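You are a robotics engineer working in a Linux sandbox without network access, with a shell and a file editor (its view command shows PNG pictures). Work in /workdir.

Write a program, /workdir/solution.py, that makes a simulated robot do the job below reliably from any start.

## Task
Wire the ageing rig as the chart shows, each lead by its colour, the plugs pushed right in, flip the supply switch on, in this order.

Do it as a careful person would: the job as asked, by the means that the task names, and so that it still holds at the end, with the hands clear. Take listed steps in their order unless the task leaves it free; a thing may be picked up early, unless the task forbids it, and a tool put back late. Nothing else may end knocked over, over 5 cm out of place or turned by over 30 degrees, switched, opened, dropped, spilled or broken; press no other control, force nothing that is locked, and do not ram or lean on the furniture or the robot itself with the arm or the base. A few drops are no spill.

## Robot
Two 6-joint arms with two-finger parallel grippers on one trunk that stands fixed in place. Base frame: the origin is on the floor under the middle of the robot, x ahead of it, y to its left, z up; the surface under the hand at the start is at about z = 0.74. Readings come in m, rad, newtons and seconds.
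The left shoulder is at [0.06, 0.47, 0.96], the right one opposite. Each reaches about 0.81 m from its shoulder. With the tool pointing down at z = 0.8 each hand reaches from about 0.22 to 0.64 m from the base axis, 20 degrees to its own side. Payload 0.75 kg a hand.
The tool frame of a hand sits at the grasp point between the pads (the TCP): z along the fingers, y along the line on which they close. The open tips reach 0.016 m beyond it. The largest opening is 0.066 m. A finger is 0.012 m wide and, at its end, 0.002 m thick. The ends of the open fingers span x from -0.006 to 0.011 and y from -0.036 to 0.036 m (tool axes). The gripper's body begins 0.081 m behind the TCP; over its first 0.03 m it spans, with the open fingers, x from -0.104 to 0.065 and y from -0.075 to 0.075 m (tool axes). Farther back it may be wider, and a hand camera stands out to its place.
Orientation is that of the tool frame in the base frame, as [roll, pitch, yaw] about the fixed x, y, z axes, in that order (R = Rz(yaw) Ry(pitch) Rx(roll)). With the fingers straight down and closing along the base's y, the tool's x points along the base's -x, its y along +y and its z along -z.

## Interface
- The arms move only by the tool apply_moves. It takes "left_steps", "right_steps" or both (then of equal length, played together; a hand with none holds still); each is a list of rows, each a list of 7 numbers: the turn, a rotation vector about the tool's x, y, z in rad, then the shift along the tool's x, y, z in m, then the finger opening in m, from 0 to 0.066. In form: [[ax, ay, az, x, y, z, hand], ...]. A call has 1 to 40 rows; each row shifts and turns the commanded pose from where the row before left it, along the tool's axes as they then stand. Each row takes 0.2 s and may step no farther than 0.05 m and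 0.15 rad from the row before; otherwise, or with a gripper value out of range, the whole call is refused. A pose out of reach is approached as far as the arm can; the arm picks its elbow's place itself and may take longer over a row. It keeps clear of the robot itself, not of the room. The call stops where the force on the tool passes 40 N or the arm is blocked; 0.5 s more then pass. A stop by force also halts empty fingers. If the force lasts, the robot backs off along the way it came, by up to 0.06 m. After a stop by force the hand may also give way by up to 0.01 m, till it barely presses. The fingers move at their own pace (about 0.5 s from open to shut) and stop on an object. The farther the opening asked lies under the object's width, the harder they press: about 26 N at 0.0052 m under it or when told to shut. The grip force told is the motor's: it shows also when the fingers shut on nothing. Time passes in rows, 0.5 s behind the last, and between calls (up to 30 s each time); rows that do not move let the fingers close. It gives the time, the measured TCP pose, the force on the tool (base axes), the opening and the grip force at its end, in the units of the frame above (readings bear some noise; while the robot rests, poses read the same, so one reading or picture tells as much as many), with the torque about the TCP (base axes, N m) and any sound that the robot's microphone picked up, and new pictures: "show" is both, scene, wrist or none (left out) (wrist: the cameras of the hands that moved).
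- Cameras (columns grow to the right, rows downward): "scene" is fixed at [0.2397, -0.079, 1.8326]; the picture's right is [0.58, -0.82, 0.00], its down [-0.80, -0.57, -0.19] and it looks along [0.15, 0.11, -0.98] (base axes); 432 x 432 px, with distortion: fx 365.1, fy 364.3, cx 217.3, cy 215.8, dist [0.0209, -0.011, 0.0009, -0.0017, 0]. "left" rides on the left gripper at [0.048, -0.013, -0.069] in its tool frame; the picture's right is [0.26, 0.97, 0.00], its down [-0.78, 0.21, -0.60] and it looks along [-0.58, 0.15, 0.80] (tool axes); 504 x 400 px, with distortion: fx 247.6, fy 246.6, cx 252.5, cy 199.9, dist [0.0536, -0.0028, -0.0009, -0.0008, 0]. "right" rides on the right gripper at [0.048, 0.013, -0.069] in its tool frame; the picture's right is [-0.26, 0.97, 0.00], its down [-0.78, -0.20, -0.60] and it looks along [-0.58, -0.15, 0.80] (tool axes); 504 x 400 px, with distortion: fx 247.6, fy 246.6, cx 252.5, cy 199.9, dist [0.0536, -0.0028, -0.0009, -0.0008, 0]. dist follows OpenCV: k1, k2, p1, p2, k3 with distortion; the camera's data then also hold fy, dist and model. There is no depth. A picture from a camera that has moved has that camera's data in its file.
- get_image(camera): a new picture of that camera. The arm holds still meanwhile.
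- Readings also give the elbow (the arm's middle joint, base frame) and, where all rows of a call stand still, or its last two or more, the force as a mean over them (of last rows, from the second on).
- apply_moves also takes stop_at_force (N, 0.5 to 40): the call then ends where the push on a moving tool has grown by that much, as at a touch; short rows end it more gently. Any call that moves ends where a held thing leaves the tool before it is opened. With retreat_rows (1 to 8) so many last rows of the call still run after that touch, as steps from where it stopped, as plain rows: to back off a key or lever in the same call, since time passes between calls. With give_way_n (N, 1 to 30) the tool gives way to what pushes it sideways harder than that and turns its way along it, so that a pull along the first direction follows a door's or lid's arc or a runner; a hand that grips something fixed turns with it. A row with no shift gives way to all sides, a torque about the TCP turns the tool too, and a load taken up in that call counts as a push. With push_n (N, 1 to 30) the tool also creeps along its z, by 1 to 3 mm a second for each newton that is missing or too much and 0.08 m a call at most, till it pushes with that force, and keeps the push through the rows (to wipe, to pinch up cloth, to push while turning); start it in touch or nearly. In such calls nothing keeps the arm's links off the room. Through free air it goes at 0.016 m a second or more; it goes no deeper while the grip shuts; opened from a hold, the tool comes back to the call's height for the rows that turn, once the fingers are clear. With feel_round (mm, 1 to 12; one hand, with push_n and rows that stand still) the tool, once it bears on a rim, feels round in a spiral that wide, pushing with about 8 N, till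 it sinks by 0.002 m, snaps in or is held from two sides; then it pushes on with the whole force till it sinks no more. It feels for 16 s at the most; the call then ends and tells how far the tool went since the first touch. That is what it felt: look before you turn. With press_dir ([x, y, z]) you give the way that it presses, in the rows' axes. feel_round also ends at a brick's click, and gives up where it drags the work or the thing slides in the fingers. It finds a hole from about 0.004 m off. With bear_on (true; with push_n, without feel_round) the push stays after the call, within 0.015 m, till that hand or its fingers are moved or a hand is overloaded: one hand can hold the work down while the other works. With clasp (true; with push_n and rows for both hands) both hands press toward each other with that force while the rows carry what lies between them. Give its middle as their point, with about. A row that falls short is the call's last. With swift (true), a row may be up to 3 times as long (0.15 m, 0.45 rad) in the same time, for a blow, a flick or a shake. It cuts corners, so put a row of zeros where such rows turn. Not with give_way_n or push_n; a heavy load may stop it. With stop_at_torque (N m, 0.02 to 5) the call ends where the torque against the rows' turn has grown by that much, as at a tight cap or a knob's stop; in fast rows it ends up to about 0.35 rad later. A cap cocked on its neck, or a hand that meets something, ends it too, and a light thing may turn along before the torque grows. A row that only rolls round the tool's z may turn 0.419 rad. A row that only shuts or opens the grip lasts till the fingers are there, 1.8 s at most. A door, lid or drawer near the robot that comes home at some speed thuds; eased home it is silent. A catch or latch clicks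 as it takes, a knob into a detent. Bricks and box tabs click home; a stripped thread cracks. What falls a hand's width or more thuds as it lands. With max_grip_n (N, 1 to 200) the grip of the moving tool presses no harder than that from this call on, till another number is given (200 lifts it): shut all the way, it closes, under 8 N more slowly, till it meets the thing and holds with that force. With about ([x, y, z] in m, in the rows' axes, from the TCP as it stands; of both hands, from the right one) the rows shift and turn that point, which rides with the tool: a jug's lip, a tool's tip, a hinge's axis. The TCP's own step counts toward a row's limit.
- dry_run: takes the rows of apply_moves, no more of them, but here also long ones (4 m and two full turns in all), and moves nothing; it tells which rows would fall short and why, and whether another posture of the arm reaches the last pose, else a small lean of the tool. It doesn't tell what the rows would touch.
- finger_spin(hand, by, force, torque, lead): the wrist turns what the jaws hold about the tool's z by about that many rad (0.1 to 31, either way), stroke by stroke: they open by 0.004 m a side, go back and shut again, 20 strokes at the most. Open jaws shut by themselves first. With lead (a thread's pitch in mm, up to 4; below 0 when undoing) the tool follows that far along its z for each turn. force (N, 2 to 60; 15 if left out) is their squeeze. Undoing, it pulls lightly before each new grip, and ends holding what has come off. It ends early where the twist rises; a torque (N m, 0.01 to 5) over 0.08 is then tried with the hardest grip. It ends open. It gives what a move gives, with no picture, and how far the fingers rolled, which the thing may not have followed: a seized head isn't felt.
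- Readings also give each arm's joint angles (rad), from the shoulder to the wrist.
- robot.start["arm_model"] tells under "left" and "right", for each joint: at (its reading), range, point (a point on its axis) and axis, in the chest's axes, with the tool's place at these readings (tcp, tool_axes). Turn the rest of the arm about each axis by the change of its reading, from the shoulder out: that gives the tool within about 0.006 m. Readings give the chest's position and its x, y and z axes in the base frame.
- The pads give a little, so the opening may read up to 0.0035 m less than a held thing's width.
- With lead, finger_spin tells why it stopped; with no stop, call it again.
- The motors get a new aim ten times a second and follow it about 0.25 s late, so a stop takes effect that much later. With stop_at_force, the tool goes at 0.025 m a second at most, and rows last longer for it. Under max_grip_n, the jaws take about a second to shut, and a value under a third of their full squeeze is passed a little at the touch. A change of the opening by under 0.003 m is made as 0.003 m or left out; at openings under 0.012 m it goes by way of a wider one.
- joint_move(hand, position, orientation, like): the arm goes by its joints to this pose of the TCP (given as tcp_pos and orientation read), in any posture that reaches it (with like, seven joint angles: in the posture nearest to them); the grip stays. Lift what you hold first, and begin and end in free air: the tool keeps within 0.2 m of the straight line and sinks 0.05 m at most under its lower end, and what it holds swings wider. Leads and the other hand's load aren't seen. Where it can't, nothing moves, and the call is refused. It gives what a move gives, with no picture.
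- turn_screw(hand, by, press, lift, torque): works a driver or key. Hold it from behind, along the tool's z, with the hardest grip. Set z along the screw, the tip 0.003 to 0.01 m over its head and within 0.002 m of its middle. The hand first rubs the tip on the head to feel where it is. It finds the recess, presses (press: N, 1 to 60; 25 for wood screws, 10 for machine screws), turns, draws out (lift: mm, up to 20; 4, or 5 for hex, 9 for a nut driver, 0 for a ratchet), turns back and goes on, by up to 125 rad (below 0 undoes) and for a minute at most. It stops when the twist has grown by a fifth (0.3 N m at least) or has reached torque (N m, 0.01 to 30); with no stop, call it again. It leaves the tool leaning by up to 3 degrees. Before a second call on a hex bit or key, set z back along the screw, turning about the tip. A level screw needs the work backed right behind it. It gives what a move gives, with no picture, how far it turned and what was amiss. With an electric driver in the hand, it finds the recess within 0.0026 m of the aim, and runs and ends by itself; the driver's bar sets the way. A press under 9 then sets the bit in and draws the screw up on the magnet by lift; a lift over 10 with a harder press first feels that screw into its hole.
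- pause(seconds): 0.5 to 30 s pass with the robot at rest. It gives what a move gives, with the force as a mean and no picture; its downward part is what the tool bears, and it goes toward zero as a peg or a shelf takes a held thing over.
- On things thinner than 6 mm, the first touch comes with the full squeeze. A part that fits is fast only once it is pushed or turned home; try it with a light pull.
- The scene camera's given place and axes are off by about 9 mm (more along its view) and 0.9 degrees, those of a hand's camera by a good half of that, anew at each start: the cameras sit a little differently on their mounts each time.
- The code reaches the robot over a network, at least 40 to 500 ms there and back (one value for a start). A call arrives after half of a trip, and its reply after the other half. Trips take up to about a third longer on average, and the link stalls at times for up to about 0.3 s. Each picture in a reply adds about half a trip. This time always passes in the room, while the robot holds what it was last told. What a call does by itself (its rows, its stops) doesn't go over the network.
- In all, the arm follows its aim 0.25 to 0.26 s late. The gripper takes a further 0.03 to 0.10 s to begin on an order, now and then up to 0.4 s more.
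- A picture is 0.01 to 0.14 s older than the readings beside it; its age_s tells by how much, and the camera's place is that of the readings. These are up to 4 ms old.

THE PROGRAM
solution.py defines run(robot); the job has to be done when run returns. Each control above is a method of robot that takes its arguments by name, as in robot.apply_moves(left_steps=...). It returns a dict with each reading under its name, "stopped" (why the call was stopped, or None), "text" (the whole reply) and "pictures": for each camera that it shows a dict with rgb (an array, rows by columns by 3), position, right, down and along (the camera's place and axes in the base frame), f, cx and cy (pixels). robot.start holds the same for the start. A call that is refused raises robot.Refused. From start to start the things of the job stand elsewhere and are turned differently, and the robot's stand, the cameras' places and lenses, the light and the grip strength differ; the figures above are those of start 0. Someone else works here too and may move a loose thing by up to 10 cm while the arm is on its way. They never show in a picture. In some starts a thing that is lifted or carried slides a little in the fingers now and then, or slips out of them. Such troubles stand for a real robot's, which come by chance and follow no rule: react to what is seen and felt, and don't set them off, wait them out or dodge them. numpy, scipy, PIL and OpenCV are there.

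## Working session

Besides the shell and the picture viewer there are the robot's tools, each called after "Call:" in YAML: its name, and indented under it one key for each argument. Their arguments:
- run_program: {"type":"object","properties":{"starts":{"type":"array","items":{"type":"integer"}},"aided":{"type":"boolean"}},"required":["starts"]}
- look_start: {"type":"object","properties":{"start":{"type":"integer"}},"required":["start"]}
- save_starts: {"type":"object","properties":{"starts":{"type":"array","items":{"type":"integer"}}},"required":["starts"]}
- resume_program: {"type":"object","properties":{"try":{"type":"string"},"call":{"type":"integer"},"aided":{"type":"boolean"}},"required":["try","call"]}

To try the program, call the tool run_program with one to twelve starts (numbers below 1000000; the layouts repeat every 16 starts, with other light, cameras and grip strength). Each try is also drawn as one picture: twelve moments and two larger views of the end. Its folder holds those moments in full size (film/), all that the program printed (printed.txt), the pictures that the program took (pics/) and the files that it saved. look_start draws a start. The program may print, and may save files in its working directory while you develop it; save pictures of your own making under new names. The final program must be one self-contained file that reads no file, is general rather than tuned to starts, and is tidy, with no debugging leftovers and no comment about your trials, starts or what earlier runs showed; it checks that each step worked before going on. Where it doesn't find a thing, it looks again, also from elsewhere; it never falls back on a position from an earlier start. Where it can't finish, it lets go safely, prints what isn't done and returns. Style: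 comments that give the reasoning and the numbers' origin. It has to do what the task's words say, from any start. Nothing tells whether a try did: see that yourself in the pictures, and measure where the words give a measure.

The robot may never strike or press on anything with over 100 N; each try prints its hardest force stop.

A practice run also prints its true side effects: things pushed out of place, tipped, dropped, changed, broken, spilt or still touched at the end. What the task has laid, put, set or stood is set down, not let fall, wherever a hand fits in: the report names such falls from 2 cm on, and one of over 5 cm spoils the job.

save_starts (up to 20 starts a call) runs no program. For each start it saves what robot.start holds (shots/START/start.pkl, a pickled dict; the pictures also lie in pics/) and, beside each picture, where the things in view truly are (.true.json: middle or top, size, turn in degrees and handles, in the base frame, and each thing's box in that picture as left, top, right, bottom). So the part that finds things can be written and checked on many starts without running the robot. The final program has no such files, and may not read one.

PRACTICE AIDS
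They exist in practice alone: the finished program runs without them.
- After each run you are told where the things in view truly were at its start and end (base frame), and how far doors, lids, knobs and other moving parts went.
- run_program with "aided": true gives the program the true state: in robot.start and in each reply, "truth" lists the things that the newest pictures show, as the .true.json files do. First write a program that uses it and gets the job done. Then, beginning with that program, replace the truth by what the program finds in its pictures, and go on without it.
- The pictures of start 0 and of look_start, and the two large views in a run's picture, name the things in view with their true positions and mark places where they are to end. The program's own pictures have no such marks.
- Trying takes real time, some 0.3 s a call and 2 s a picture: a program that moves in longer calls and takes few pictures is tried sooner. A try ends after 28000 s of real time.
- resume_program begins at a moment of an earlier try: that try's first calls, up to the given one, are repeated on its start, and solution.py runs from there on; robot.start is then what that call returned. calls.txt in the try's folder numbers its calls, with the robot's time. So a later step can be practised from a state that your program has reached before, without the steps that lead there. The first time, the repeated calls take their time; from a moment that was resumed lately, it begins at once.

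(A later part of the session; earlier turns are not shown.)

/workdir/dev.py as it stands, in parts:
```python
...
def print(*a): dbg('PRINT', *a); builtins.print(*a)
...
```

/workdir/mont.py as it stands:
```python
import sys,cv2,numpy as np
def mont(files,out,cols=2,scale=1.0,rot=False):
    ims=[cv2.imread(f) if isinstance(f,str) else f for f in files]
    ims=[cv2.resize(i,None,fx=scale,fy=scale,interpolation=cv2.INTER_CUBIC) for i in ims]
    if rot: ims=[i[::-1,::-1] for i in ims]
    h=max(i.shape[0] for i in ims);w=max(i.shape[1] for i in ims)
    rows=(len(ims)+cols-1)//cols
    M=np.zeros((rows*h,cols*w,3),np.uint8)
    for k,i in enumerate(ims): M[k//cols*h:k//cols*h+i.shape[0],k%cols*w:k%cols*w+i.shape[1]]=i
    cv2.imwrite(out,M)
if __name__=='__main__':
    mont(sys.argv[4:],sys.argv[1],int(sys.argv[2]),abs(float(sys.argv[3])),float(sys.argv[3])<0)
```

Call:
run_program:
  starts: [64,65,66,67,68,69,70,71,72,73,74,75]
  aided: false

```text
start 64: the program ran to its end; ended at 723 s after 381 calls; force stops 0; side effects: none; picture: runs/013_start64/film.png
truly, at the start (base frame, m): white lead middle [0.354, 0.272, 0.743]; white plug middle [0.468, 0.338, 0.746], turned -78.0 degrees; white plug middle [0.479, 0.26, 0.746], turned -77.0 degrees; red lead middle [0.335, -0.207, 0.743]; red plug middle [0.442, -0.137, 0.746], turned -75.0 degrees; red plug middle [0.463, -0.214, 0.746], turned -75.0 degrees; yellow lead middle [0.342, 0.197, 0.744]; yellow plug middle [0.466, 0.214, 0.746], turned -101.0 degrees; yellow plug middle [0.459, 0.143, 0.746], turned -99.0 degrees; blue lead middle [0.264, -0.003, 0.743]; blue plug middle [0.373, 0.065, 0.746], turned -76.0 degrees; blue plug middle [0.393, -0.012, 0.746], turned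 -76.0 degrees; green lead middle [0.329, -0.349, 0.743]; green plug middle [0.449, -0.303, 0.746], turned -87.0 degrees; green plug middle [0.453, -0.383, 0.746], turned -87.0 degrees; supply switch middle [0.574, 0.248, 0.818], slid to 0.0 (shut 0.0, open 0.016)
truly, at the end (base frame, m): white lead middle [0.398, 0.17, 0.757]; white plug middle [0.517, 0.24, 0.776], turned -90.0 degrees; white plug middle [0.517, 0.105, 0.776], turned -90.0 degrees; red lead middle [0.421, -0.1, 0.758]; red plug middle [0.516, 0.05, 0.776], turned -86.0 degrees; red plug middle [0.516, -0.247, 0.775], turned -89.0 degrees; yellow lead middle [0.404, -0.086, 0.758]; yellow plug middle [0.516, 0.01, 0.776], turned -93.0 degrees; yellow plug middle [0.516, -0.191, 0.776], turned -89.0 degrees; blue lead middle [0.429, -0.197, 0.762]; blue plug middle [0.517, -0.033, 0.776], turned -89.0 degrees; blue plug middle [0.517, -0.359, 0.776], turned -91.0 degrees; green lead middle [0.408, -0.188, 0.755]; green plug middle [0.517, -0.303, 0.776], turned -90.0 degrees; supply switch middle [0.574, 0.232, 0.818], slid to 0.016 (shut 0.0, open 0.016); puck light middle [0.405, 0.435, 0.748], turned -90.0 degrees
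truly, parts that move: supply switch slides from 0 (shut) to 16 (open) mm: 0 at the start, 0 to 16 on the way, 16 at the end
green lead to C: the plug isn't where it was seen
red lead to 1: the plug isn't where it was seen
blue lead to 3: the plug isn't where it was seen
yellow lead to A: no free grip on the plug or its cable is within reach
yellow lead to 2: the plug isn't where it was seen
All five leads are in as the chart shows, and the supply is on.

start 65: the program ran to its end; ended at 834 s after 480 calls; force stops 0; side effects: none; picture: runs/013_start65/film.png
truly, at the start (base frame, m): white lead middle [0.312, 0.268, 0.743]; white plug middle [0.44, 0.281, 0.746], turned -102.0 degrees; white plug middle [0.422, 0.203, 0.746], turned -102.0 degrees; red lead middle [0.276, -0.213, 0.743]; red plug middle [0.398, -0.173, 0.746], turned -90.0 degrees; red plug middle [0.398, -0.253, 0.746], turned -90.0 degrees; yellow lead middle [0.343, 0.103, 0.743]; yellow plug middle [0.472, 0.097, 0.746], turned -111.0 degrees; yellow plug middle [0.443, 0.022, 0.746], turned -111.0 degrees; blue lead middle [0.27, -0.031, 0.743]; blue plug middle [0.399, -0.027, 0.746], turned -107.0 degrees; blue plug middle [0.376, -0.104, 0.746], turned -107.0 degrees; green lead middle [0.287, -0.35, 0.743]; green plug middle [0.404, -0.297, 0.746], turned -84.0 degrees; green plug middle [0.413, -0.376, 0.746], turned -84.0 degrees; supply switch middle [0.574, 0.248, 0.818], slid to 0.0 (shut 0.0, open 0.016)
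truly, at the end (base frame, m): white lead middle [0.398, 0.17, 0.756]; white plug middle [0.517, 0.24, 0.776], turned -90.0 degrees; white plug middle [0.517, 0.105, 0.775], turned -90.0 degrees; red lead middle [0.433, -0.115, 0.762]; red plug middle [0.517, 0.051, 0.776], turned -90.0 degrees; red plug middle [0.517, -0.247, 0.776], turned -90.0 degrees; yellow lead middle [0.404, -0.092, 0.755]; yellow plug middle [0.517, 0.009, 0.776], turned -90.0 degrees; yellow plug middle [0.517, -0.191, 0.775], turned -91.0 degrees; blue lead middle [0.431, -0.188, 0.762]; blue plug middle [0.517, -0.033, 0.776], turned -89.0 degrees; blue plug middle [0.517, -0.359, 0.776], turned -91.0 degrees; green lead middle [0.417, -0.162, 0.759]; green plug middle [0.517, -0.075, 0.776], turned -89.0 degrees; green plug middle [0.517, -0.303, 0.776], turned -90.0 degrees; supply switch middle [0.574, 0.232, 0.818], slid to 0.016 (shut 0.0, open 0.016)
truly, parts that move: supply switch slides from 0 (shut) to 16 (open) mm: 0 at the start, 0 to 16 on the way, 16 at the end
red lead to 1: the plug isn't where it was seen
yellow lead to 2: the plug isn't where it was seen
All five leads are in as the chart shows, and the supply is on.

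start 66: the program ran to its end; ended at 619 s after 384 calls; force stops 1, the hardest at 40 N; side effects: none; picture: runs/013_start66/film.png
truly, at the start (base frame, m): white lead middle [0.349, 0.276, 0.743]; white plug middle [0.464, 0.333, 0.746], turned -82.0 degrees; white plug middle [0.475, 0.253, 0.746], turned -82.0 degrees; red lead middle [0.39, -0.162, 0.743]; red plug middle [0.485, -0.067, 0.746], turned -88.0 degrees; red plug middle [0.488, -0.147, 0.746], turned -88.0 degrees; yellow lead middle [0.331, 0.149, 0.743]; yellow plug middle [0.457, 0.126, 0.746], turned -118.0 degrees; yellow plug middle [0.419, 0.056, 0.746], turned -118.0 degrees; blue lead middle [0.265, -0.093, 0.743]; blue plug middle [0.359, -0.004, 0.746], turned -65.0 degrees; blue plug middle [0.393, -0.076, 0.746], turned -65.0 degrees; green lead middle [0.288, -0.22, 0.743]; green plug middle [0.414, -0.197, 0.747], turned -98.0 degrees; green plug middle [0.403, -0.276, 0.746], turned -98.0 degrees; supply switch middle [0.574, 0.248, 0.818], slid to 0.0 (shut 0.0, open 0.016)
truly, at the end (base frame, m): white lead middle [0.398, 0.17, 0.757]; white plug middle [0.517, 0.24, 0.775], turned -89.0 degrees; white plug middle [0.517, 0.105, 0.776], turned -90.0 degrees; red lead middle [0.431, -0.116, 0.759]; red plug middle [0.517, 0.05, 0.776], turned -88.0 degrees; red plug middle [0.517, -0.247, 0.776], turned -90.0 degrees; yellow lead middle [0.404, -0.098, 0.755]; yellow plug middle [0.517, 0.008, 0.776], turned -88.0 degrees; yellow plug middle [0.516, -0.191, 0.775], turned -91.0 degrees; blue lead middle [0.432, -0.189, 0.761]; blue plug middle [0.517, -0.033, 0.776], turned -90.0 degrees; blue plug middle [0.517, -0.359, 0.776], turned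 -90.0 degrees; green lead middle [0.407, -0.19, 0.757]; green plug middle [0.517, -0.075, 0.776], turned -90.0 degrees; green plug middle [0.517, -0.303, 0.776], turned -90.0 degrees; supply switch middle [0.574, 0.232, 0.818], slid to 0.016 (shut 0.0, open 0.016)
truly, parts that move: supply switch slides from 0 (shut) to 16 (open) mm: 0 at the start, 0 to 16 on the way, 16 at the end
green lead to 4: the plug isn't where it was seen
All five leads are in as the chart shows, and the supply is on.

start 67: the program ran to its end; ended at 595 s after 336 calls; force stops 0; side effects: none; picture: runs/013_start67/film.png
truly, at the start (base frame, m): white lead middle [0.291, 0.227, 0.743]; white plug middle [0.406, 0.28, 0.746], turned -81.0 degrees; white plug middle [0.418, 0.202, 0.746], turned -84.0 degrees; red lead middle [0.353, -0.087, 0.743]; red plug middle [0.478, -0.057, 0.746], turned -95.0 degrees; red plug middle [0.472, -0.137, 0.746], turned -95.0 degrees; yellow lead middle [0.317, 0.137, 0.744]; yellow plug middle [0.445, 0.146, 0.746], turned -101.0 degrees; yellow plug middle [0.427, 0.07, 0.746], turned -105.0 degrees; blue lead middle [0.301, -0.03, 0.744]; blue plug middle [0.432, -0.021, 0.746], turned -103.0 degrees; blue plug middle [0.408, -0.098, 0.746], turned -103.0 degrees; green lead middle [0.289, -0.347, 0.743]; green plug middle [0.39, -0.268, 0.746], turned -70.0 degrees; green plug middle [0.417, -0.343, 0.746], turned -70.0 degrees; supply switch middle [0.574, 0.248, 0.818], slid to 0.0 (shut 0.0, open 0.016)
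truly, at the end (base frame, m): white lead middle [0.398, 0.17, 0.757]; white plug middle [0.517, 0.24, 0.776], turned -90.0 degrees; white plug middle [0.517, 0.105, 0.776], turned -90.0 degrees; red lead middle [0.421, -0.099, 0.759]; red plug middle [0.516, 0.05, 0.776], turned -86.0 degrees; red plug middle [0.517, -0.247, 0.776], turned -90.0 degrees; yellow lead middle [0.405, -0.096, 0.755]; yellow plug middle [0.517, 0.009, 0.776], turned -90.0 degrees; yellow plug middle [0.517, -0.191, 0.776], turned -90.0 degrees; blue lead middle [0.43, -0.195, 0.761]; blue plug middle [0.517, -0.033, 0.776], turned -89.0 degrees; blue plug middle [0.517, -0.359, 0.776], turned -90.0 degrees; green lead middle [0.407, -0.19, 0.757]; green plug middle [0.517, -0.075, 0.776], turned -89.0 degrees; green plug middle [0.517, -0.303, 0.776], turned -90.0 degrees; supply switch middle [0.574, 0.232, 0.818], slid to 0.016 (shut 0.0, open 0.016)
truly, parts that move: supply switch slides from 0 (shut) to 16 (open) mm: 0 at the start, 0 to 16 on the way, 16 at the end; brown kit box right front ear turns from 90 (shut) to 0 (open) degrees: -0 at the start, -0 to -0 on the way, -0 at the end
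red lead to B: the plug doesn't sit right in the fingers
All five leads are in as the chart shows, and the supply is on.

start 68: the program ran to its end; ended at 556 s after 337 calls; force stops 0; side effects: none; picture: runs/013_start68/film.png
truly, at the start (base frame, m): white lead middle [0.303, 0.245, 0.743]; white plug middle [0.429, 0.271, 0.746], turned -96.0 degrees; white plug middle [0.42, 0.192, 0.746], turned -96.0 degrees; red lead middle [0.311, -0.224, 0.743]; red plug middle [0.413, -0.146, 0.746], turned -71.0 degrees; red plug middle [0.439, -0.222, 0.746], turned -71.0 degrees; yellow lead middle [0.334, 0.065, 0.743]; yellow plug middle [0.45, 0.094, 0.746], turned -85.0 degrees; yellow plug middle [0.457, 0.014, 0.746], turned -85.0 degrees; blue lead middle [0.297, -0.078, 0.743]; blue plug middle [0.393, 0.008, 0.747], turned -66.0 degrees; blue plug middle [0.425, -0.065, 0.746], turned -66.0 degrees; green lead middle [0.286, -0.323, 0.743]; green plug middle [0.409, -0.286, 0.746], turned -92.0 degrees; green plug middle [0.407, -0.366, 0.746], turned -92.0 degrees; supply switch middle [0.574, 0.248, 0.818], slid to 0.0 (shut 0.0, open 0.016)
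truly, at the end (base frame, m): white lead middle [0.398, 0.17, 0.757]; white plug middle [0.517, 0.24, 0.775], turned -91.0 degrees; white plug middle [0.517, 0.105, 0.776], turned -90.0 degrees; red lead middle [0.42, -0.1, 0.759]; red plug middle [0.516, 0.05, 0.776], turned -86.0 degrees; red plug middle [0.517, -0.247, 0.775], turned -91.0 degrees; yellow lead middle [0.406, -0.079, 0.754]; yellow plug middle [0.517, 0.009, 0.776], turned -90.0 degrees; blue lead middle [0.43, -0.195, 0.763]; blue plug middle [0.517, -0.033, 0.776], turned -90.0 degrees; blue plug middle [0.516, -0.359, 0.777], turned -90.0 degrees; green lead middle [0.407, -0.189, 0.757]; green plug middle [0.517, -0.303, 0.776], turned -90.0 degrees; supply switch middle [0.574, 0.232, 0.818], slid to 0.016 (shut 0.0, open 0.016); puck light middle [0.405, 0.435, 0.748], turned -90.0 degrees; brown kit box right side middle [0.403, 0.569, 0.741], turned to -0.0 degrees (shut 90.0, open 0.0)
truly, parts that move: supply switch slides from 0 (shut) to 16 (open) mm: 0 at the start, 0 to 16 on the way, 16 at the end; brown kit box right side turns from 90 (shut) to 0 (open) degrees: -0 at the start, -0 to -0 on the way, -0 at the end
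blue lead to D: no free grip on the plug or its cable is within reach
All five leads are in as the chart shows, and the supply is on.

start 69: the program ran to its end; ended at 560 s after 319 calls; force stops 0; side effects: none; picture: runs/013_start69/film.png
truly, at the start (base frame, m): white lead middle [0.343, 0.324, 0.743]; white plug middle [0.467, 0.289, 0.746], turned -124.0 degrees; white plug middle [0.422, 0.223, 0.746], turned -124.0 degrees; red lead middle [0.344, -0.242, 0.743]; red plug middle [0.436, -0.152, 0.746], turned -64.0 degrees; red plug middle [0.471, -0.223, 0.746], turned -64.0 degrees; yellow lead middle [0.34, 0.088, 0.743]; yellow plug middle [0.467, 0.106, 0.746], turned -100.0 degrees; yellow plug middle [0.453, 0.027, 0.746], turned -100.0 degrees; blue lead middle [0.344, -0.07, 0.743]; blue plug middle [0.462, -0.018, 0.746], turned -84.0 degrees; blue plug middle [0.47, -0.097, 0.746], turned -84.0 degrees; green lead middle [0.31, -0.364, 0.743]; green plug middle [0.411, -0.284, 0.746], turned -70.0 degrees; green plug middle [0.438, -0.359, 0.746], turned -70.0 degrees; supply switch middle [0.574, 0.248, 0.818], slid to 0.0 (shut 0.0, open 0.016)
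truly, at the end (base frame, m): white lead middle [0.398, 0.17, 0.757]; white plug middle [0.517, 0.24, 0.776], turned -91.0 degrees; white plug middle [0.517, 0.105, 0.776], turned -90.0 degrees; red lead middle [0.421, -0.1, 0.758]; red plug middle [0.516, 0.05, 0.776], turned -86.0 degrees; red plug middle [0.517, -0.247, 0.776], turned -90.0 degrees; yellow lead middle [0.404, -0.097, 0.754]; yellow plug middle [0.517, 0.009, 0.776], turned -90.0 degrees; yellow plug middle [0.517, -0.191, 0.775], turned -91.0 degrees; blue lead middle [0.43, -0.194, 0.761]; blue plug middle [0.517, -0.033, 0.776], turned -90.0 degrees; blue plug middle [0.517, -0.359, 0.776], turned -90.0 degrees; green lead middle [0.407, -0.191, 0.756]; green plug middle [0.517, -0.075, 0.775], turned -91.0 degrees; green plug middle [0.517, -0.303, 0.776], turned -90.0 degrees; supply switch middle [0.574, 0.232, 0.818], slid to 0.016 (shut 0.0, open 0.016)
truly, parts that move: supply switch slides from 0 (shut) to 16 (open) mm: 0 at the start, 0 to 16 on the way, 16 at the end; brown kit box right front ear turns from 90 (shut) to 0 (open) degrees: -0 at the start, -0 to -0 on the way, -0 at the end; brown kit box right side turns from 90 (shut) to 0 (open) degrees: -0 at the start, -0 to -0 on the way, -0 at the end; brown kit box right back ear turns from 90 (shut) to 0 (open) degrees: 0 at the start, 0 to 0 on the way, 0 at the end
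green lead to 4: the plug isn't where it was seen
All five leads are in as the chart shows, and the supply is on.

start 70: the program ran to its end; ended at 627 s after 370 calls; force stops 2, the hardest at 40 N; side effects: none; picture: runs/013_start70/film.png
truly, at the start (base frame, m): white lead middle [0.358, 0.306, 0.743]; white plug middle [0.486, 0.314, 0.746], turned -105.0 degrees; white plug middle [0.466, 0.236, 0.746], turned -105.0 degrees; red lead middle [0.267, -0.182, 0.744]; red plug middle [0.396, -0.177, 0.747], turned -105.0 degrees; red plug middle [0.373, -0.254, 0.747], turned -105.0 degrees; yellow lead middle [0.288, 0.047, 0.743]; yellow plug middle [0.404, 0.1, 0.746], turned -84.0 degrees; yellow plug middle [0.413, 0.021, 0.746], turned -84.0 degrees; blue lead middle [0.316, -0.123, 0.744]; blue plug middle [0.414, -0.04, 0.746], turned -68.0 degrees; blue plug middle [0.445, -0.114, 0.746], turned -68.0 degrees; green lead middle [0.361, -0.279, 0.743]; green plug middle [0.484, -0.241, 0.746], turned -91.0 degrees; green plug middle [0.482, -0.321, 0.746], turned -91.0 degrees; supply switch middle [0.574, 0.248, 0.818], slid to 0.0 (shut 0.0, open 0.016)
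truly, at the end (base frame, m): white lead middle [0.398, 0.17, 0.756]; white plug middle [0.517, 0.24, 0.776], turned -90.0 degrees; white plug middle [0.517, 0.105, 0.776], turned -90.0 degrees; red lead middle [0.456, -0.111, 0.779]; red plug middle [0.517, 0.05, 0.776], turned -88.0 degrees; red plug middle [0.517, -0.247, 0.776], turned -90.0 degrees; yellow lead middle [0.43, -0.106, 0.767]; yellow plug middle [0.517, 0.008, 0.776], turned -89.0 degrees; yellow plug middle [0.517, -0.191, 0.775], turned -89.0 degrees; blue lead middle [0.449, -0.175, 0.771]; blue plug middle [0.517, -0.033, 0.776], turned -89.0 degrees; blue plug middle [0.516, -0.357, 0.776], turned -95.0 degrees; green lead middle [0.437, -0.149, 0.77]; green plug middle [0.517, -0.075, 0.776], turned -89.0 degrees; green plug middle [0.517, -0.302, 0.776], turned -92.0 degrees; supply switch middle [0.574, 0.232, 0.818], slid to 0.016 (shut 0.0, open 0.016)
truly, parts that move: supply switch slides from 0 (shut) to 16 (open) mm: 0 at the start, 0 to 16 on the way, 16 at the end; brown kit box right front ear turns from 90 (shut) to 0 (open) degrees: -0 at the start, -0 to -0 on the way, -0 at the end; brown kit box right side turns from 90 (shut) to 0 (open) degrees: -0 at the start, -0 to -0 on the way, -0 at the end; brown kit box right back ear turns from 90 (shut) to 0 (open) degrees: 0 at the start, 0 to 0 on the way, 0 at the end
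green lead to C: the plug isn't where it was seen
blue lead to D: the plug isn't where it was seen
red lead to 1: the plug isn't where it was seen
All five leads are in as the chart shows, and the supply is on.

start 71: the program ran to its end; ended at 612 s after 349 calls; force stops 0; side effects: none; picture: runs/013_start71/film.png
truly, at the start (base frame, m): white lead middle [0.31, 0.088, 0.743]; white plug middle [0.42, 0.158, 0.747], turned -72.0 degrees; white plug middle [0.437, 0.074, 0.746], turned -80.0 degrees; red lead middle [0.265, -0.211, 0.743]; red plug middle [0.367, -0.134, 0.746], turned -71.0 degrees; red plug middle [0.393, -0.209, 0.746], turned -71.0 degrees; yellow lead middle [0.343, 0.087, 0.745]; yellow plug middle [0.472, 0.114, 0.746], turned -99.0 degrees; yellow plug middle [0.456, 0.031, 0.746], turned -92.0 degrees; blue lead middle [0.343, -0.037, 0.743]; blue plug middle [0.471, -0.051, 0.746], turned -114.0 degrees; blue plug middle [0.437, -0.124, 0.746], turned -114.0 degrees; green lead middle [0.345, -0.278, 0.743]; green plug middle [0.481, -0.262, 0.746], turned -118.0 degrees; green plug middle [0.443, -0.332, 0.746], turned -118.0 degrees; supply switch middle [0.574, 0.248, 0.818], slid to 0.0 (shut 0.0, open 0.016)
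truly, at the end (base frame, m): white lead middle [0.398, 0.171, 0.757]; white plug middle [0.517, 0.24, 0.776], turned -90.0 degrees; white plug middle [0.517, 0.105, 0.775], turned -90.0 degrees; red lead middle [0.421, -0.1, 0.756]; red plug middle [0.516, 0.05, 0.775], turned -86.0 degrees; red plug middle [0.517, -0.247, 0.776], turned -90.0 degrees; yellow lead middle [0.404, -0.09, 0.755]; yellow plug middle [0.517, 0.01, 0.776], turned -92.0 degrees; yellow plug middle [0.516, -0.191, 0.775], turned -91.0 degrees; blue lead middle [0.429, -0.193, 0.763]; blue plug middle [0.517, -0.033, 0.776], turned -89.0 degrees; blue plug middle [0.517, -0.359, 0.775], turned -91.0 degrees; green lead middle [0.41, -0.206, 0.757]; green plug middle [0.516, -0.076, 0.775], turned -88.0 degrees; green plug middle [0.517, -0.303, 0.776], turned -90.0 degrees; supply switch middle [0.574, 0.232, 0.818], slid to 0.016 (shut 0.0, open 0.016)
truly, parts that move: supply switch slides from 0 (shut) to 16 (open) mm: 0 at the start, 0 to 16 on the way, 16 at the end; brown kit box right front ear turns from 90 (shut) to 0 (open) degrees: -0 at the start, -0 to -0 on the way, -0 at the end
All five leads are in as the chart shows, and the supply is on.

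start 72: the program ran to its end; ended at 774 s after 435 calls; force stops 1, the hardest at 40 N; side effects: none; picture: runs/013_start72/film.png
truly, at the start (base frame, m): white lead middle [0.32, 0.144, 0.743]; white plug middle [0.415, 0.23, 0.746], turned -66.0 degrees; white plug middle [0.448, 0.157, 0.746], turned -66.0 degrees; red lead middle [0.286, -0.133, 0.743]; red plug middle [0.425, -0.125, 0.746], turned -99.0 degrees; red plug middle [0.386, -0.16, 0.746], turned -78.0 degrees; yellow lead middle [0.318, 0.103, 0.743]; yellow plug middle [0.447, 0.101, 0.746], turned -109.0 degrees; yellow plug middle [0.42, 0.025, 0.746], turned -109.0 degrees; blue lead middle [0.357, -0.018, 0.743]; blue plug middle [0.486, -0.023, 0.746], turned -110.0 degrees; blue plug middle [0.458, -0.098, 0.746], turned -112.0 degrees; green lead middle [0.265, -0.271, 0.743]; green plug middle [0.39, -0.3, 0.746], turned -121.0 degrees; green plug middle [0.349, -0.369, 0.746], turned -121.0 degrees; supply switch middle [0.574, 0.248, 0.818], slid to 0.0 (shut 0.0, open 0.016)
truly, at the end (base frame, m): white lead middle [0.439, 0.109, 0.762]; white plug middle [0.517, 0.24, 0.776], turned -89.0 degrees; white plug middle [0.517, 0.105, 0.776], turned -91.0 degrees; red lead middle [0.422, -0.098, 0.757]; red plug middle [0.517, 0.051, 0.776], turned -89.0 degrees; red plug middle [0.517, -0.247, 0.775], turned -89.0 degrees; yellow lead middle [0.407, -0.079, 0.754]; yellow plug middle [0.517, 0.009, 0.776], turned -92.0 degrees; yellow plug middle [0.517, -0.191, 0.776], turned -90.0 degrees; blue lead middle [0.43, -0.197, 0.76]; blue plug middle [0.517, -0.033, 0.776], turned -89.0 degrees; blue plug middle [0.517, -0.359, 0.776], turned -90.0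 degrees; green lead middle [0.407, -0.188, 0.758]; green plug middle [0.517, -0.075, 0.776], turned -89.0 degrees; green plug middle [0.517, -0.303, 0.776], turned -90.0 degrees; supply switch middle [0.574, 0.232, 0.818], slid to 0.016 (shut 0.0, open 0.016)
truly, parts that move: supply switch slides from 0 (shut) to 16 (open) mm: 0 at the start, 0 to 16 on the way, 16 at the end; brown kit box right front ear turns from 90 (shut) to 0 (open) degrees: -0 at the start, -0 to -0 on the way, -0 at the end; brown kit box right side turns from 90 (shut) to 0 (open) degrees: -0 at the start, -0 to -0 on the way, -0 at the end; brown kit box right back ear turns from 90 (shut) to 0 (open) degrees: 0 at the start, 0 to 0 on the way, 0 at the end; brown kit box wall top turns from 90 (shut) to 0 (open) degrees: -0 at the start, -0 to -0 on the way, -0 at the end; brown kit box front wall turns from 90 (shut) to 0 (open) degrees: -0 at the start, -0 to -0 on the way, -0 at the end
white lead to IN: the fingers shut to 0.0 mm
yellow lead to A: the plug isn't where it was seen
yellow lead to 2: the plug isn't where it was seen
All five leads are in as the chart shows, and the supply is on.

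start 73: the program ran to its end; ended at 1079 s after 472 calls; force stops 0; side effects: none; picture: runs/013_start73/film.png
truly, at the start (base frame, m): white lead middle [0.297, 0.273, 0.743]; white plug middle [0.425, 0.261, 0.746], turned -114.0 degrees; white plug middle [0.393, 0.187, 0.746], turned -114.0 degrees; red lead middle [0.358, -0.231, 0.743]; red plug middle [0.471, -0.17, 0.746], turned -79.0 degrees; red plug middle [0.485, -0.248, 0.746], turned -79.0 degrees; yellow lead middle [0.302, 0.006, 0.744]; yellow plug middle [0.39, 0.098, 0.746], turned -62.0 degrees; yellow plug middle [0.43, 0.028, 0.746], turned -64.0 degrees; blue lead middle [0.27, -0.045, 0.743]; blue plug middle [0.398, -0.037, 0.747], turned -105.0 degrees; blue plug middle [0.378, -0.114, 0.746], turned -105.0 degrees; green lead middle [0.31, -0.382, 0.743]; green plug middle [0.399, -0.289, 0.746], turned -62.0 degrees; green plug middle [0.437, -0.36, 0.746], turned -62.0 degrees; supply switch middle [0.574, 0.248, 0.818], slid to 0.0 (shut 0.0, open 0.016)
truly, at the end (base frame, m): white lead middle [0.398, 0.17, 0.757]; white plug middle [0.517, 0.24, 0.776], turned -90.0 degrees; white plug middle [0.517, 0.105, 0.775], turned -90.0 degrees; red lead middle [0.392, -0.175, 0.753]; red plug middle [0.495, -0.094, 0.751], turned -116.0 degrees; red plug middle [0.517, -0.247, 0.776], turned -90.0 degrees; yellow lead middle [0.423, -0.115, 0.764]; yellow plug middle [0.517, 0.009, 0.776], turned -90.0 degrees; yellow plug middle [0.516, -0.191, 0.776], turned -92.0 degrees; blue lead middle [0.445, -0.178, 0.766]; blue plug middle [0.517, -0.033, 0.776], turned -91.0 degrees; blue plug middle [0.517, -0.359, 0.776], turned -90.0 degrees; green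 lead middle [0.408, -0.188, 0.754]; green plug middle [0.517, -0.075, 0.776], turned -90.0 degrees; green plug middle [0.517, -0.303, 0.776], turned -90.0 degrees; supply switch middle [0.574, 0.248, 0.818], slid to 0.0 (shut 0.0, open 0.016)
truly, parts that move: supply switch slides from 0 (shut) to 16 (open) mm: 0 at the start, 0 to 0 on the way, 0 at the end; brown kit box right back ear turns from 90 (shut) to 0 (open) degrees: 0 at the start, 0 to 0 on the way, 0 at the end; brown kit box right front ear turns from 90 (shut) to 0 (open) degrees: -0 at the start, -0 to -0 on the way, -0 at the end; brown kit box right side turns from 90 (shut) to 0 (open) degrees: -0 at the start, -0 to -0 on the way, -0 at the end; brown kit box right lid wing turns from 90 (shut) to 0 (open) degrees: 0 at the start, 0 to 0 on the way, 0 at the end; brown kit box front wall turns from 90 (shut) to 0 (open) degrees: -0 at the start, -0 to -0 on the way, -0 at the end
blue lead to D: the plug isn't where it was seen
yellow lead to A: the plug isn't where it was seen
yellow lead to 2: the plug isn't where it was seen
red lead to 1: a move fell short (out of reach)
blue lead to D: the plug isn't in socket D
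red lead to 1: the plug isn't where it was seen
red lead to 1: no free grip on the plug or its cable is within reach
red lead to 1: no free grip on the plug or its cable is within reach
red lead to 1: no free grip on the plug or its cable is within reach
red lead to 1: no free grip on the plug or its cable is within reach
red lead to 1: no free grip on the plug or its cable is within reach
red lead to 1: no free grip on the plug or its cable is within reach
red lead to 1: no free grip on the plug or its cable is within reach
red lead to 1: no free grip on the plug or its cable is within reach
red lead to 1: no free grip on the plug or its cable is within reach
red lead to 1: no free grip on the plug or its cable is within reach
red lead to 1: no free grip on the plug or its cable is within reach
red lead to 1: no free grip on the plug or its cable is within reach
red lead to 1: no free grip on the plug or its cable is within reach
red lead to 1: no free grip on the plug or its cable is within reach
red lead to 1: no free grip on the plug or its cable is within reach
red lead to 1: no free grip on the plug or its cable is within reach
red lead to 1: no free grip on the plug or its cable is within reach
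red lead to 1: no free grip on the plug or its cable is within reach
red lead to 1: no free grip on the plug or its cable is within reach
red lead to 1: no free grip on the plug or its cable is within reach
red lead to 1: no free grip on the plug or its cable is within reach
red lead to 1: no free grip on the plug or its cable is within reach
red lead to 1: no free grip on the plug or its cable is within reach
red lead to 1: no free grip on the plug or its cable is within reach
red lead to 1: no free grip on the plug or its cable is within reach
red lead to 1: no free grip on the plug or its cable is within reach
red lead to 1: no free grip on the plug or its cable is within reach
red lead to 1: no free grip on the plug or its cable is within reach
red lead to 1: no free grip on the plug or its cable is within reach
Not finished: too many tries have failed. Sockets not wired: 1. The supply is not switched on.

start 74: the program ran to its end; ended at 572 s after 341 calls; force stops 2, the hardest at 40 N; side effects: none; picture: runs/013_start74/film.png
truly, at the start (base frame, m): white lead middle [0.288, 0.175, 0.743]; white plug middle [0.387, 0.257, 0.746], turned -68.0 degrees; white plug middle [0.417, 0.183, 0.746], turned -68.0 degrees; red lead middle [0.318, -0.242, 0.743]; red plug middle [0.419, -0.162, 0.746], turned -70.0 degrees; red plug middle [0.447, -0.238, 0.746], turned -70.0 degrees; yellow lead middle [0.307, 0.02, 0.744]; yellow plug middle [0.415, 0.1, 0.746], turned -66.0 degrees; yellow plug middle [0.429, 0.022, 0.746], turned -68.0 degrees; blue lead middle [0.283, -0.071, 0.744]; blue plug middle [0.397, -0.04, 0.747], turned -101.0 degrees; blue plug middle [0.412, -0.118, 0.746], turned -95.0 degrees; green lead middle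 [0.297, -0.383, 0.743]; green plug middle [0.413, -0.327, 0.746], turned -83.0 degrees; green plug middle [0.423, -0.407, 0.746], turned -83.0 degrees; supply switch middle [0.574, 0.248, 0.818], slid to 0.0 (shut 0.0, open 0.016)
truly, at the end (base frame, m): white lead middle [0.398, 0.17, 0.758]; white plug middle [0.517, 0.24, 0.776], turned -90.0 degrees; white plug middle [0.517, 0.105, 0.776], turned -90.0 degrees; red lead middle [0.439, -0.116, 0.759]; red plug middle [0.516, 0.051, 0.777], turned -92.0 degrees; red plug middle [0.516, -0.247, 0.775], turned -90.0 degrees; yellow lead middle [0.442, -0.142, 0.76]; yellow plug middle [0.517, 0.008, 0.776], turned -89.0 degrees; blue lead middle [0.448, -0.191, 0.766]; blue plug middle [0.516, -0.034, 0.776], turned -86.0 degrees; blue plug middle [0.516, -0.358, 0.776], turned 85.0 degrees; green lead middle [0.389, -0.216, 0.755]; green plug middle [0.459, -0.06, 0.751], turned -34.0 degrees; green plug middle [0.516, -0.303, 0.775], turned -89.0 degrees; supply switch middle [0.574, 0.248, 0.818], slid to 0.0 (shut 0.0, open 0.016); puck light middle [0.405, 0.435, 0.748], turned -90.0 degrees
truly, parts that move: supply switch slides from 0 (shut) to 16 (open) mm: 0 at the start, 0 to 0 on the way, 0 at the end
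red lead to 1: no free grip on the plug or its cable is within reach
red lead to 1: no free grip on the plug or its cable is within reach
green lead to 4: the plug isn't in socket 4
green lead to C: the plug isn't where it was seen
green lead to 4: the plug isn't where it was seen
green lead to 4: no free grip on the plug or its cable is within reach
green lead to 4: the plug isn't where it was seen
Not finished: no more loose plugs are to be seen. Sockets not wired: 4. The supply is not switched on.

start 75: the program ran to its end; ended at 494 s after 317 calls; force stops 0; side effects: none; picture: runs/013_start75/film.png
truly, at the start (base frame, m): white lead middle [0.28, 0.216, 0.743]; white plug middle [0.406, 0.244, 0.746], turned -95.0 degrees; white plug middle [0.398, 0.165, 0.746], turned -95.0 degrees; red lead middle [0.268, -0.156, 0.744]; red plug middle [0.394, -0.135, 0.746], turned -97.0 degrees; red plug middle [0.383, -0.214, 0.746], turned -99.0 degrees; yellow lead middle [0.309, 0.05, 0.743]; yellow plug middle [0.422, 0.111, 0.746], turned -80.0 degrees; yellow plug middle [0.436, 0.032, 0.746], turned -80.0 degrees; blue lead middle [0.346, -0.132, 0.743]; blue plug middle [0.463, -0.076, 0.746], turned -83.0 degrees; blue plug middle [0.473, -0.156, 0.746], turned -83.0 degrees; green lead middle [0.305, -0.386, 0.743]; green plug middle [0.4, -0.299, 0.746], turned -66.0 degrees; green plug middle [0.433, -0.372, 0.746], turned -66.0 degrees; supply switch middle [0.574, 0.248, 0.818], slid to 0.0 (shut 0.0, open 0.016)
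truly, at the end (base frame, m): white lead middle [0.398, 0.176, 0.757]; white plug middle [0.517, 0.24, 0.776], turned -90.0 degrees; white plug middle [0.517, 0.105, 0.776], turned -90.0 degrees; red lead middle [0.421, -0.1, 0.758]; red plug middle [0.516, 0.05, 0.776], turned -86.0 degrees; red plug middle [0.517, -0.247, 0.776], turned -90.0 degrees; yellow lead middle [0.404, -0.094, 0.755]; yellow plug middle [0.517, 0.009, 0.776], turned -90.0 degrees; yellow plug middle [0.517, -0.191, 0.775], turned -90.0 degrees; blue lead middle [0.429, -0.196, 0.761]; blue plug middle [0.516, -0.034, 0.776], turned -87.0 degrees; blue plug middle [0.517, -0.359, 0.776], turned -90.0 degrees; green lead middle [0.407, -0.189, 0.756]; green plug middle [0.517, -0.075, 0.776], turned -90.0 degrees; green plug middle [0.517, -0.303, 0.776], turned -90.0 degrees; supply switch middle [0.574, 0.232, 0.818], slid to 0.016 (shut 0.0, open 0.016)
truly, parts that move: supply switch slides from 0 (shut) to 16 (open) mm: 0 at the start, 0 to 16 on the way, 16 at the end; brown kit box right front ear turns from 90 (shut) to 0 (open) degrees: -0 at the start, -0 to -0 on the way, -0 at the end; brown kit box right side turns from 90 (shut) to 0 (open) degrees: -0 at the start, -0 to -0 on the way, -0 at the end; brown kit box right lid wing turns from 90 (shut) to 0 (open) degrees: 0 at the start, 0 to 0 on the way, 0 at the end
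All five leads are in as the chart shows, and the supply is on.
```

```bash
cd /workdir; ls runs/013_start73 runs/013_start73/pics | head -20; ls runs/013_start73/pics | wc -l; sed -n '1,5p;300,345p' runs/013_start73/calls.txt | cut -c1-200; cat runs/013_start73/pics/$(ls runs/013_start73/pics | grep json | tail -1) | head -c 900
```

```text
runs/013_start73:
calls.txt
film
film.png
pics
printed.txt
solution.py

runs/013_start73/pics:
000_left.json
000_left.png
000_right.json
000_right.png
000_scene.json
000_scene.png
002_left.json
002_left.png
003_left.json
003_left.png
005_left.json
456
1 2.6 s apply_moves
2 4.8 s apply_moves
3 8.7 s apply_moves
4 11.4 s apply_moves
5 14.4 s apply_moves
300 638.6 s apply_moves
301 640.6 s apply_moves
302 641.9 s apply_moves
303 643.1 s apply_moves
304 645.0 s apply_moves
305 647.0 s apply_moves
306 650.2 s apply_moves
307 652.0 s apply_moves
308 654.8 s apply_moves
309 656.4 s apply_moves
310 658.1 s apply_moves
311 661.3 s apply_moves
312 663.5 s apply_moves
313 665.8 s apply_moves
314 668.1 s apply_moves
315 670.6 s apply_moves
316 673.0 s apply_moves
317 675.4 s apply_moves
318 678.0 s apply_moves
319 680.5 s apply_moves
320 682.5 s apply_moves
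321 683.8 s apply_moves
322 685.3 s apply_moves
323 686.5 s apply_moves
324 687.7 s apply_moves
325 689.5 s apply_moves
326 691.2 s apply_moves
327 692.8 s apply_moves
328 694.4 s apply_moves
329 696.0 s apply_moves
330 697.6 s apply_moves
331 701.0 s apply_moves
332 702.7 s apply_moves
333 704.5 s apply_moves
334 706.1 s apply_moves
335 708.0 s apply_moves
336 711.9 s apply_moves
337 715.5 s apply_moves
338 718.1 s apply_moves
339 721.0 s apply_moves
340 723.2 s apply_moves
341 726.0 s apply_moves
342 728.7 s apply_moves
343 732.5 s apply_moves
344 736.3 s apply_moves
345 738.8 s apply_moves
{"position": [0.3205, -0.1016, 0.91], "right": [0.1088, 0.9626, 0.2481], "down": [0.4831, -0.2693, 0.8331], "along": [0.8688, 0.0292, -0.4943], "f": 247.6, "cx": 252.5, "cy": 199.9, "fy": 246.6, "dist": [0.0536, -0.0028, -0.0009, -0.0008, 0], "model": "radial", "age_s": 0.073}
```

View /workdir/runs/013_start73/film.png

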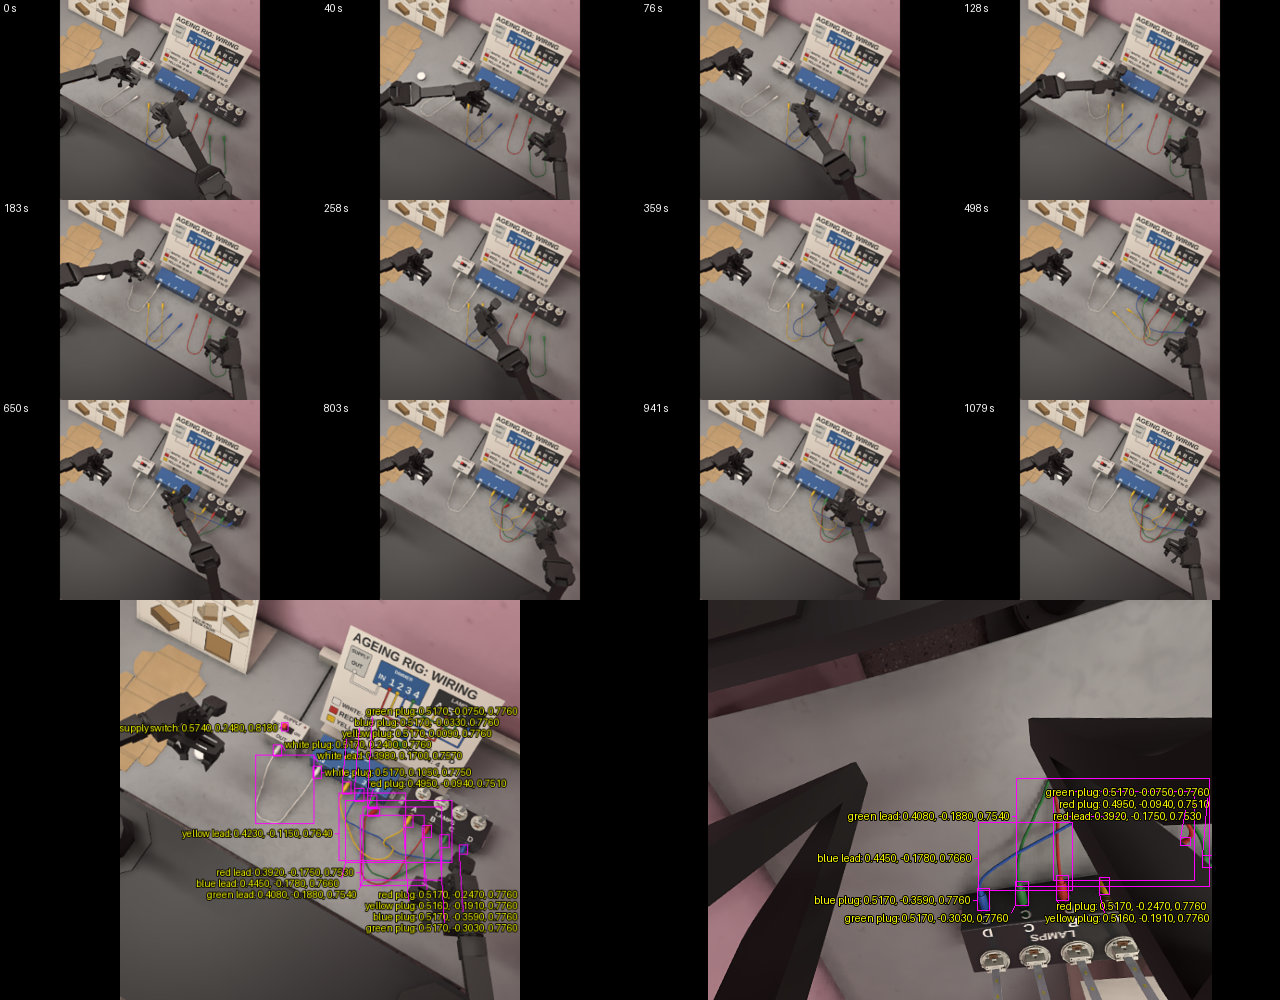

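```bash
cd /workdir && cat > ps.py <<'E'
"""ps.py RUN lo hi [cols scale]: sheet of the program's own pictures"""
import sys,glob,cv2,numpy as np
from mont import mont
run,lo,hi=sys.argv[1],int(sys.argv[2]),int(sys.argv[3]);ims=[]
for f in sorted(glob.glob(f'runs/{run}/pics/*.png')):
    n=f.split('/')[-1]
    if lo<=int(n[:3])<=hi and 'scene' not in n:
        im=np.ascontiguousarray(cv2.imread(f)[::-1,::-1]);cv2.putText(im,n[:5],(5,30),0,1,(0,255,255),2);ims.append(im)
mont(ims,'v/a.png',int(sys.argv[4]) if len(sys.argv)>4 else 6,float(sys.argv[5]) if len(sys.argv)>5 else .6);print(len(ims))
E
ls runs/013_start73/pics | grep png | cut -c1-5 | tr '\n' ' '; python3 ps.py 013_start73 262 312
```

```text
000_l 000_r 000_s 002_l 003_l 005_l 006_l 008_l 009_l 011_l 012_l 013_l 015_l 016_l 018_l 019_l 021_l 022_l 025_r 026_r 028_r 029_r 031_r 032_r 034_r 035_r 037_r 038_r 040_r 041_r 043_r 044_r 047_l 048_l 050_l 051_l 060_l 075_l 077_l 078_l 079_l 081_l 090_l 104_l 107_r 108_r 109_r 111_r 120_r 137_r 138_r 139_r 141_r 142_r 151_r 165_r 166_r 168_r 169_r 170_r 178_r 192_r 210_r 211_r 212_r 213_r 214_r 223_r 237_r 238_r 239_r 240_r 241_r 253_r 254_r 255_r 257_r 258_r 259_r 260_r 268_r 280_r 283_l 284_l 285_l 287_r 288_r 289_r 290_r 299_r 312_r 314_l 315_l 316_l 317_l 318_l 319_l 320_l 329_l 343_l 345_r 346_r 347_r 348_r 360_r 361_r 362_r 363_r 364_r 365_r 366_r 367_r 368_r 385_r 387_l 388_l 389_l 390_l 392_l 393_l 395_r 396_r 397_r 398_r 399_r 400_r 401_r 402_r 403_r 404_r 405_r 407_r 409_l 410_l 411_l 413_r 414_r 415_r 416_r 417_r 418_r 419_r 427_r 440_r 441_r 442_r 443_r 444_r 446_r 447_r 448_r 449_r 450_r 451_r 452_r 453_r 454_r 455_r 456_r 457_r 458_r 459_r 460_r 461_r 463_r 464_r 465_r 466_r 467_r 468_r 469_r 470_r 471_r 472_r 473_r 474_r 475_r 476_r 477_r 478_r 479_r 481_r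 482_r 483_r 484_r 485_r 486_r 487_r 488_r 489_r 490_r 491_r 492_r 493_r 494_r 495_r 496_r 497_r 498_r 500_r 501_r 502_r 503_r 504_r 505_r 506_r 507_r 508_r 509_r 510_r 511_r 512_r 513_r 514_r 515_r 516_r 517_r 518_r 520_r 521_r 522_r 523_r 524_r 525_r 526_r 527_r 528_r 529_r 11
```

View /workdir/v/a.png

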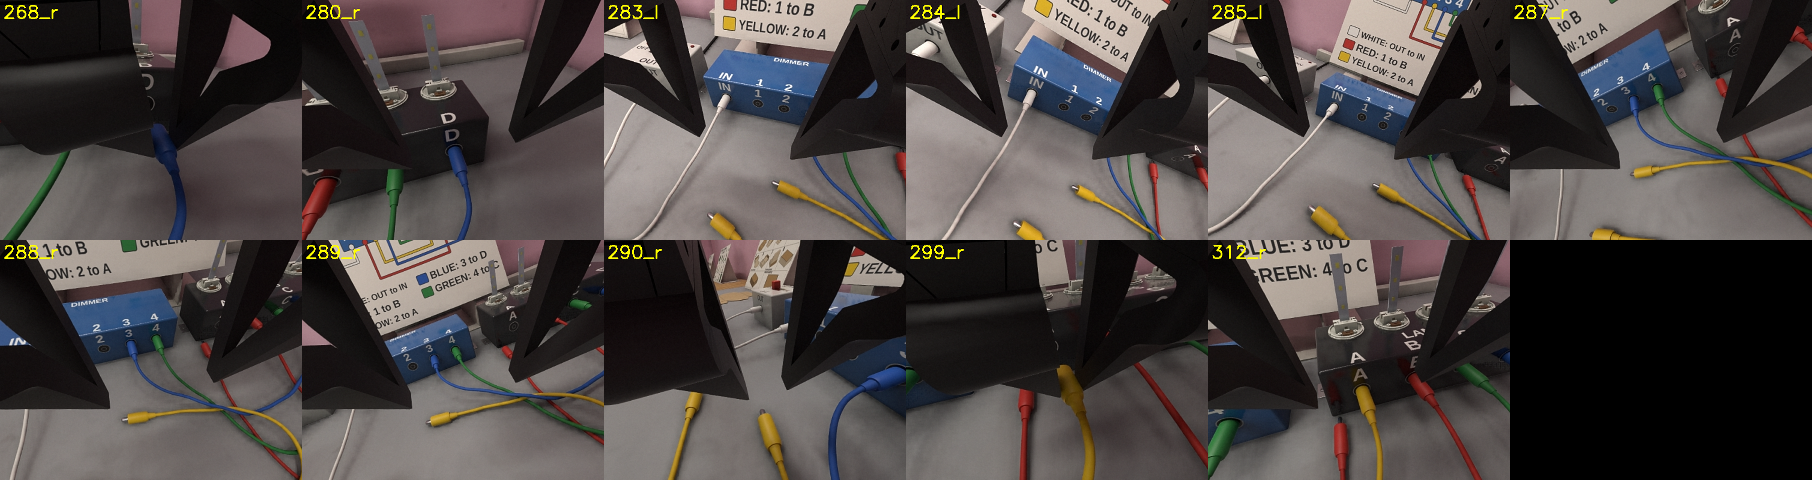

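```bash
cd /workdir && python3 ps.py 013_start73 345 450 7 .55
```

```text
53
```

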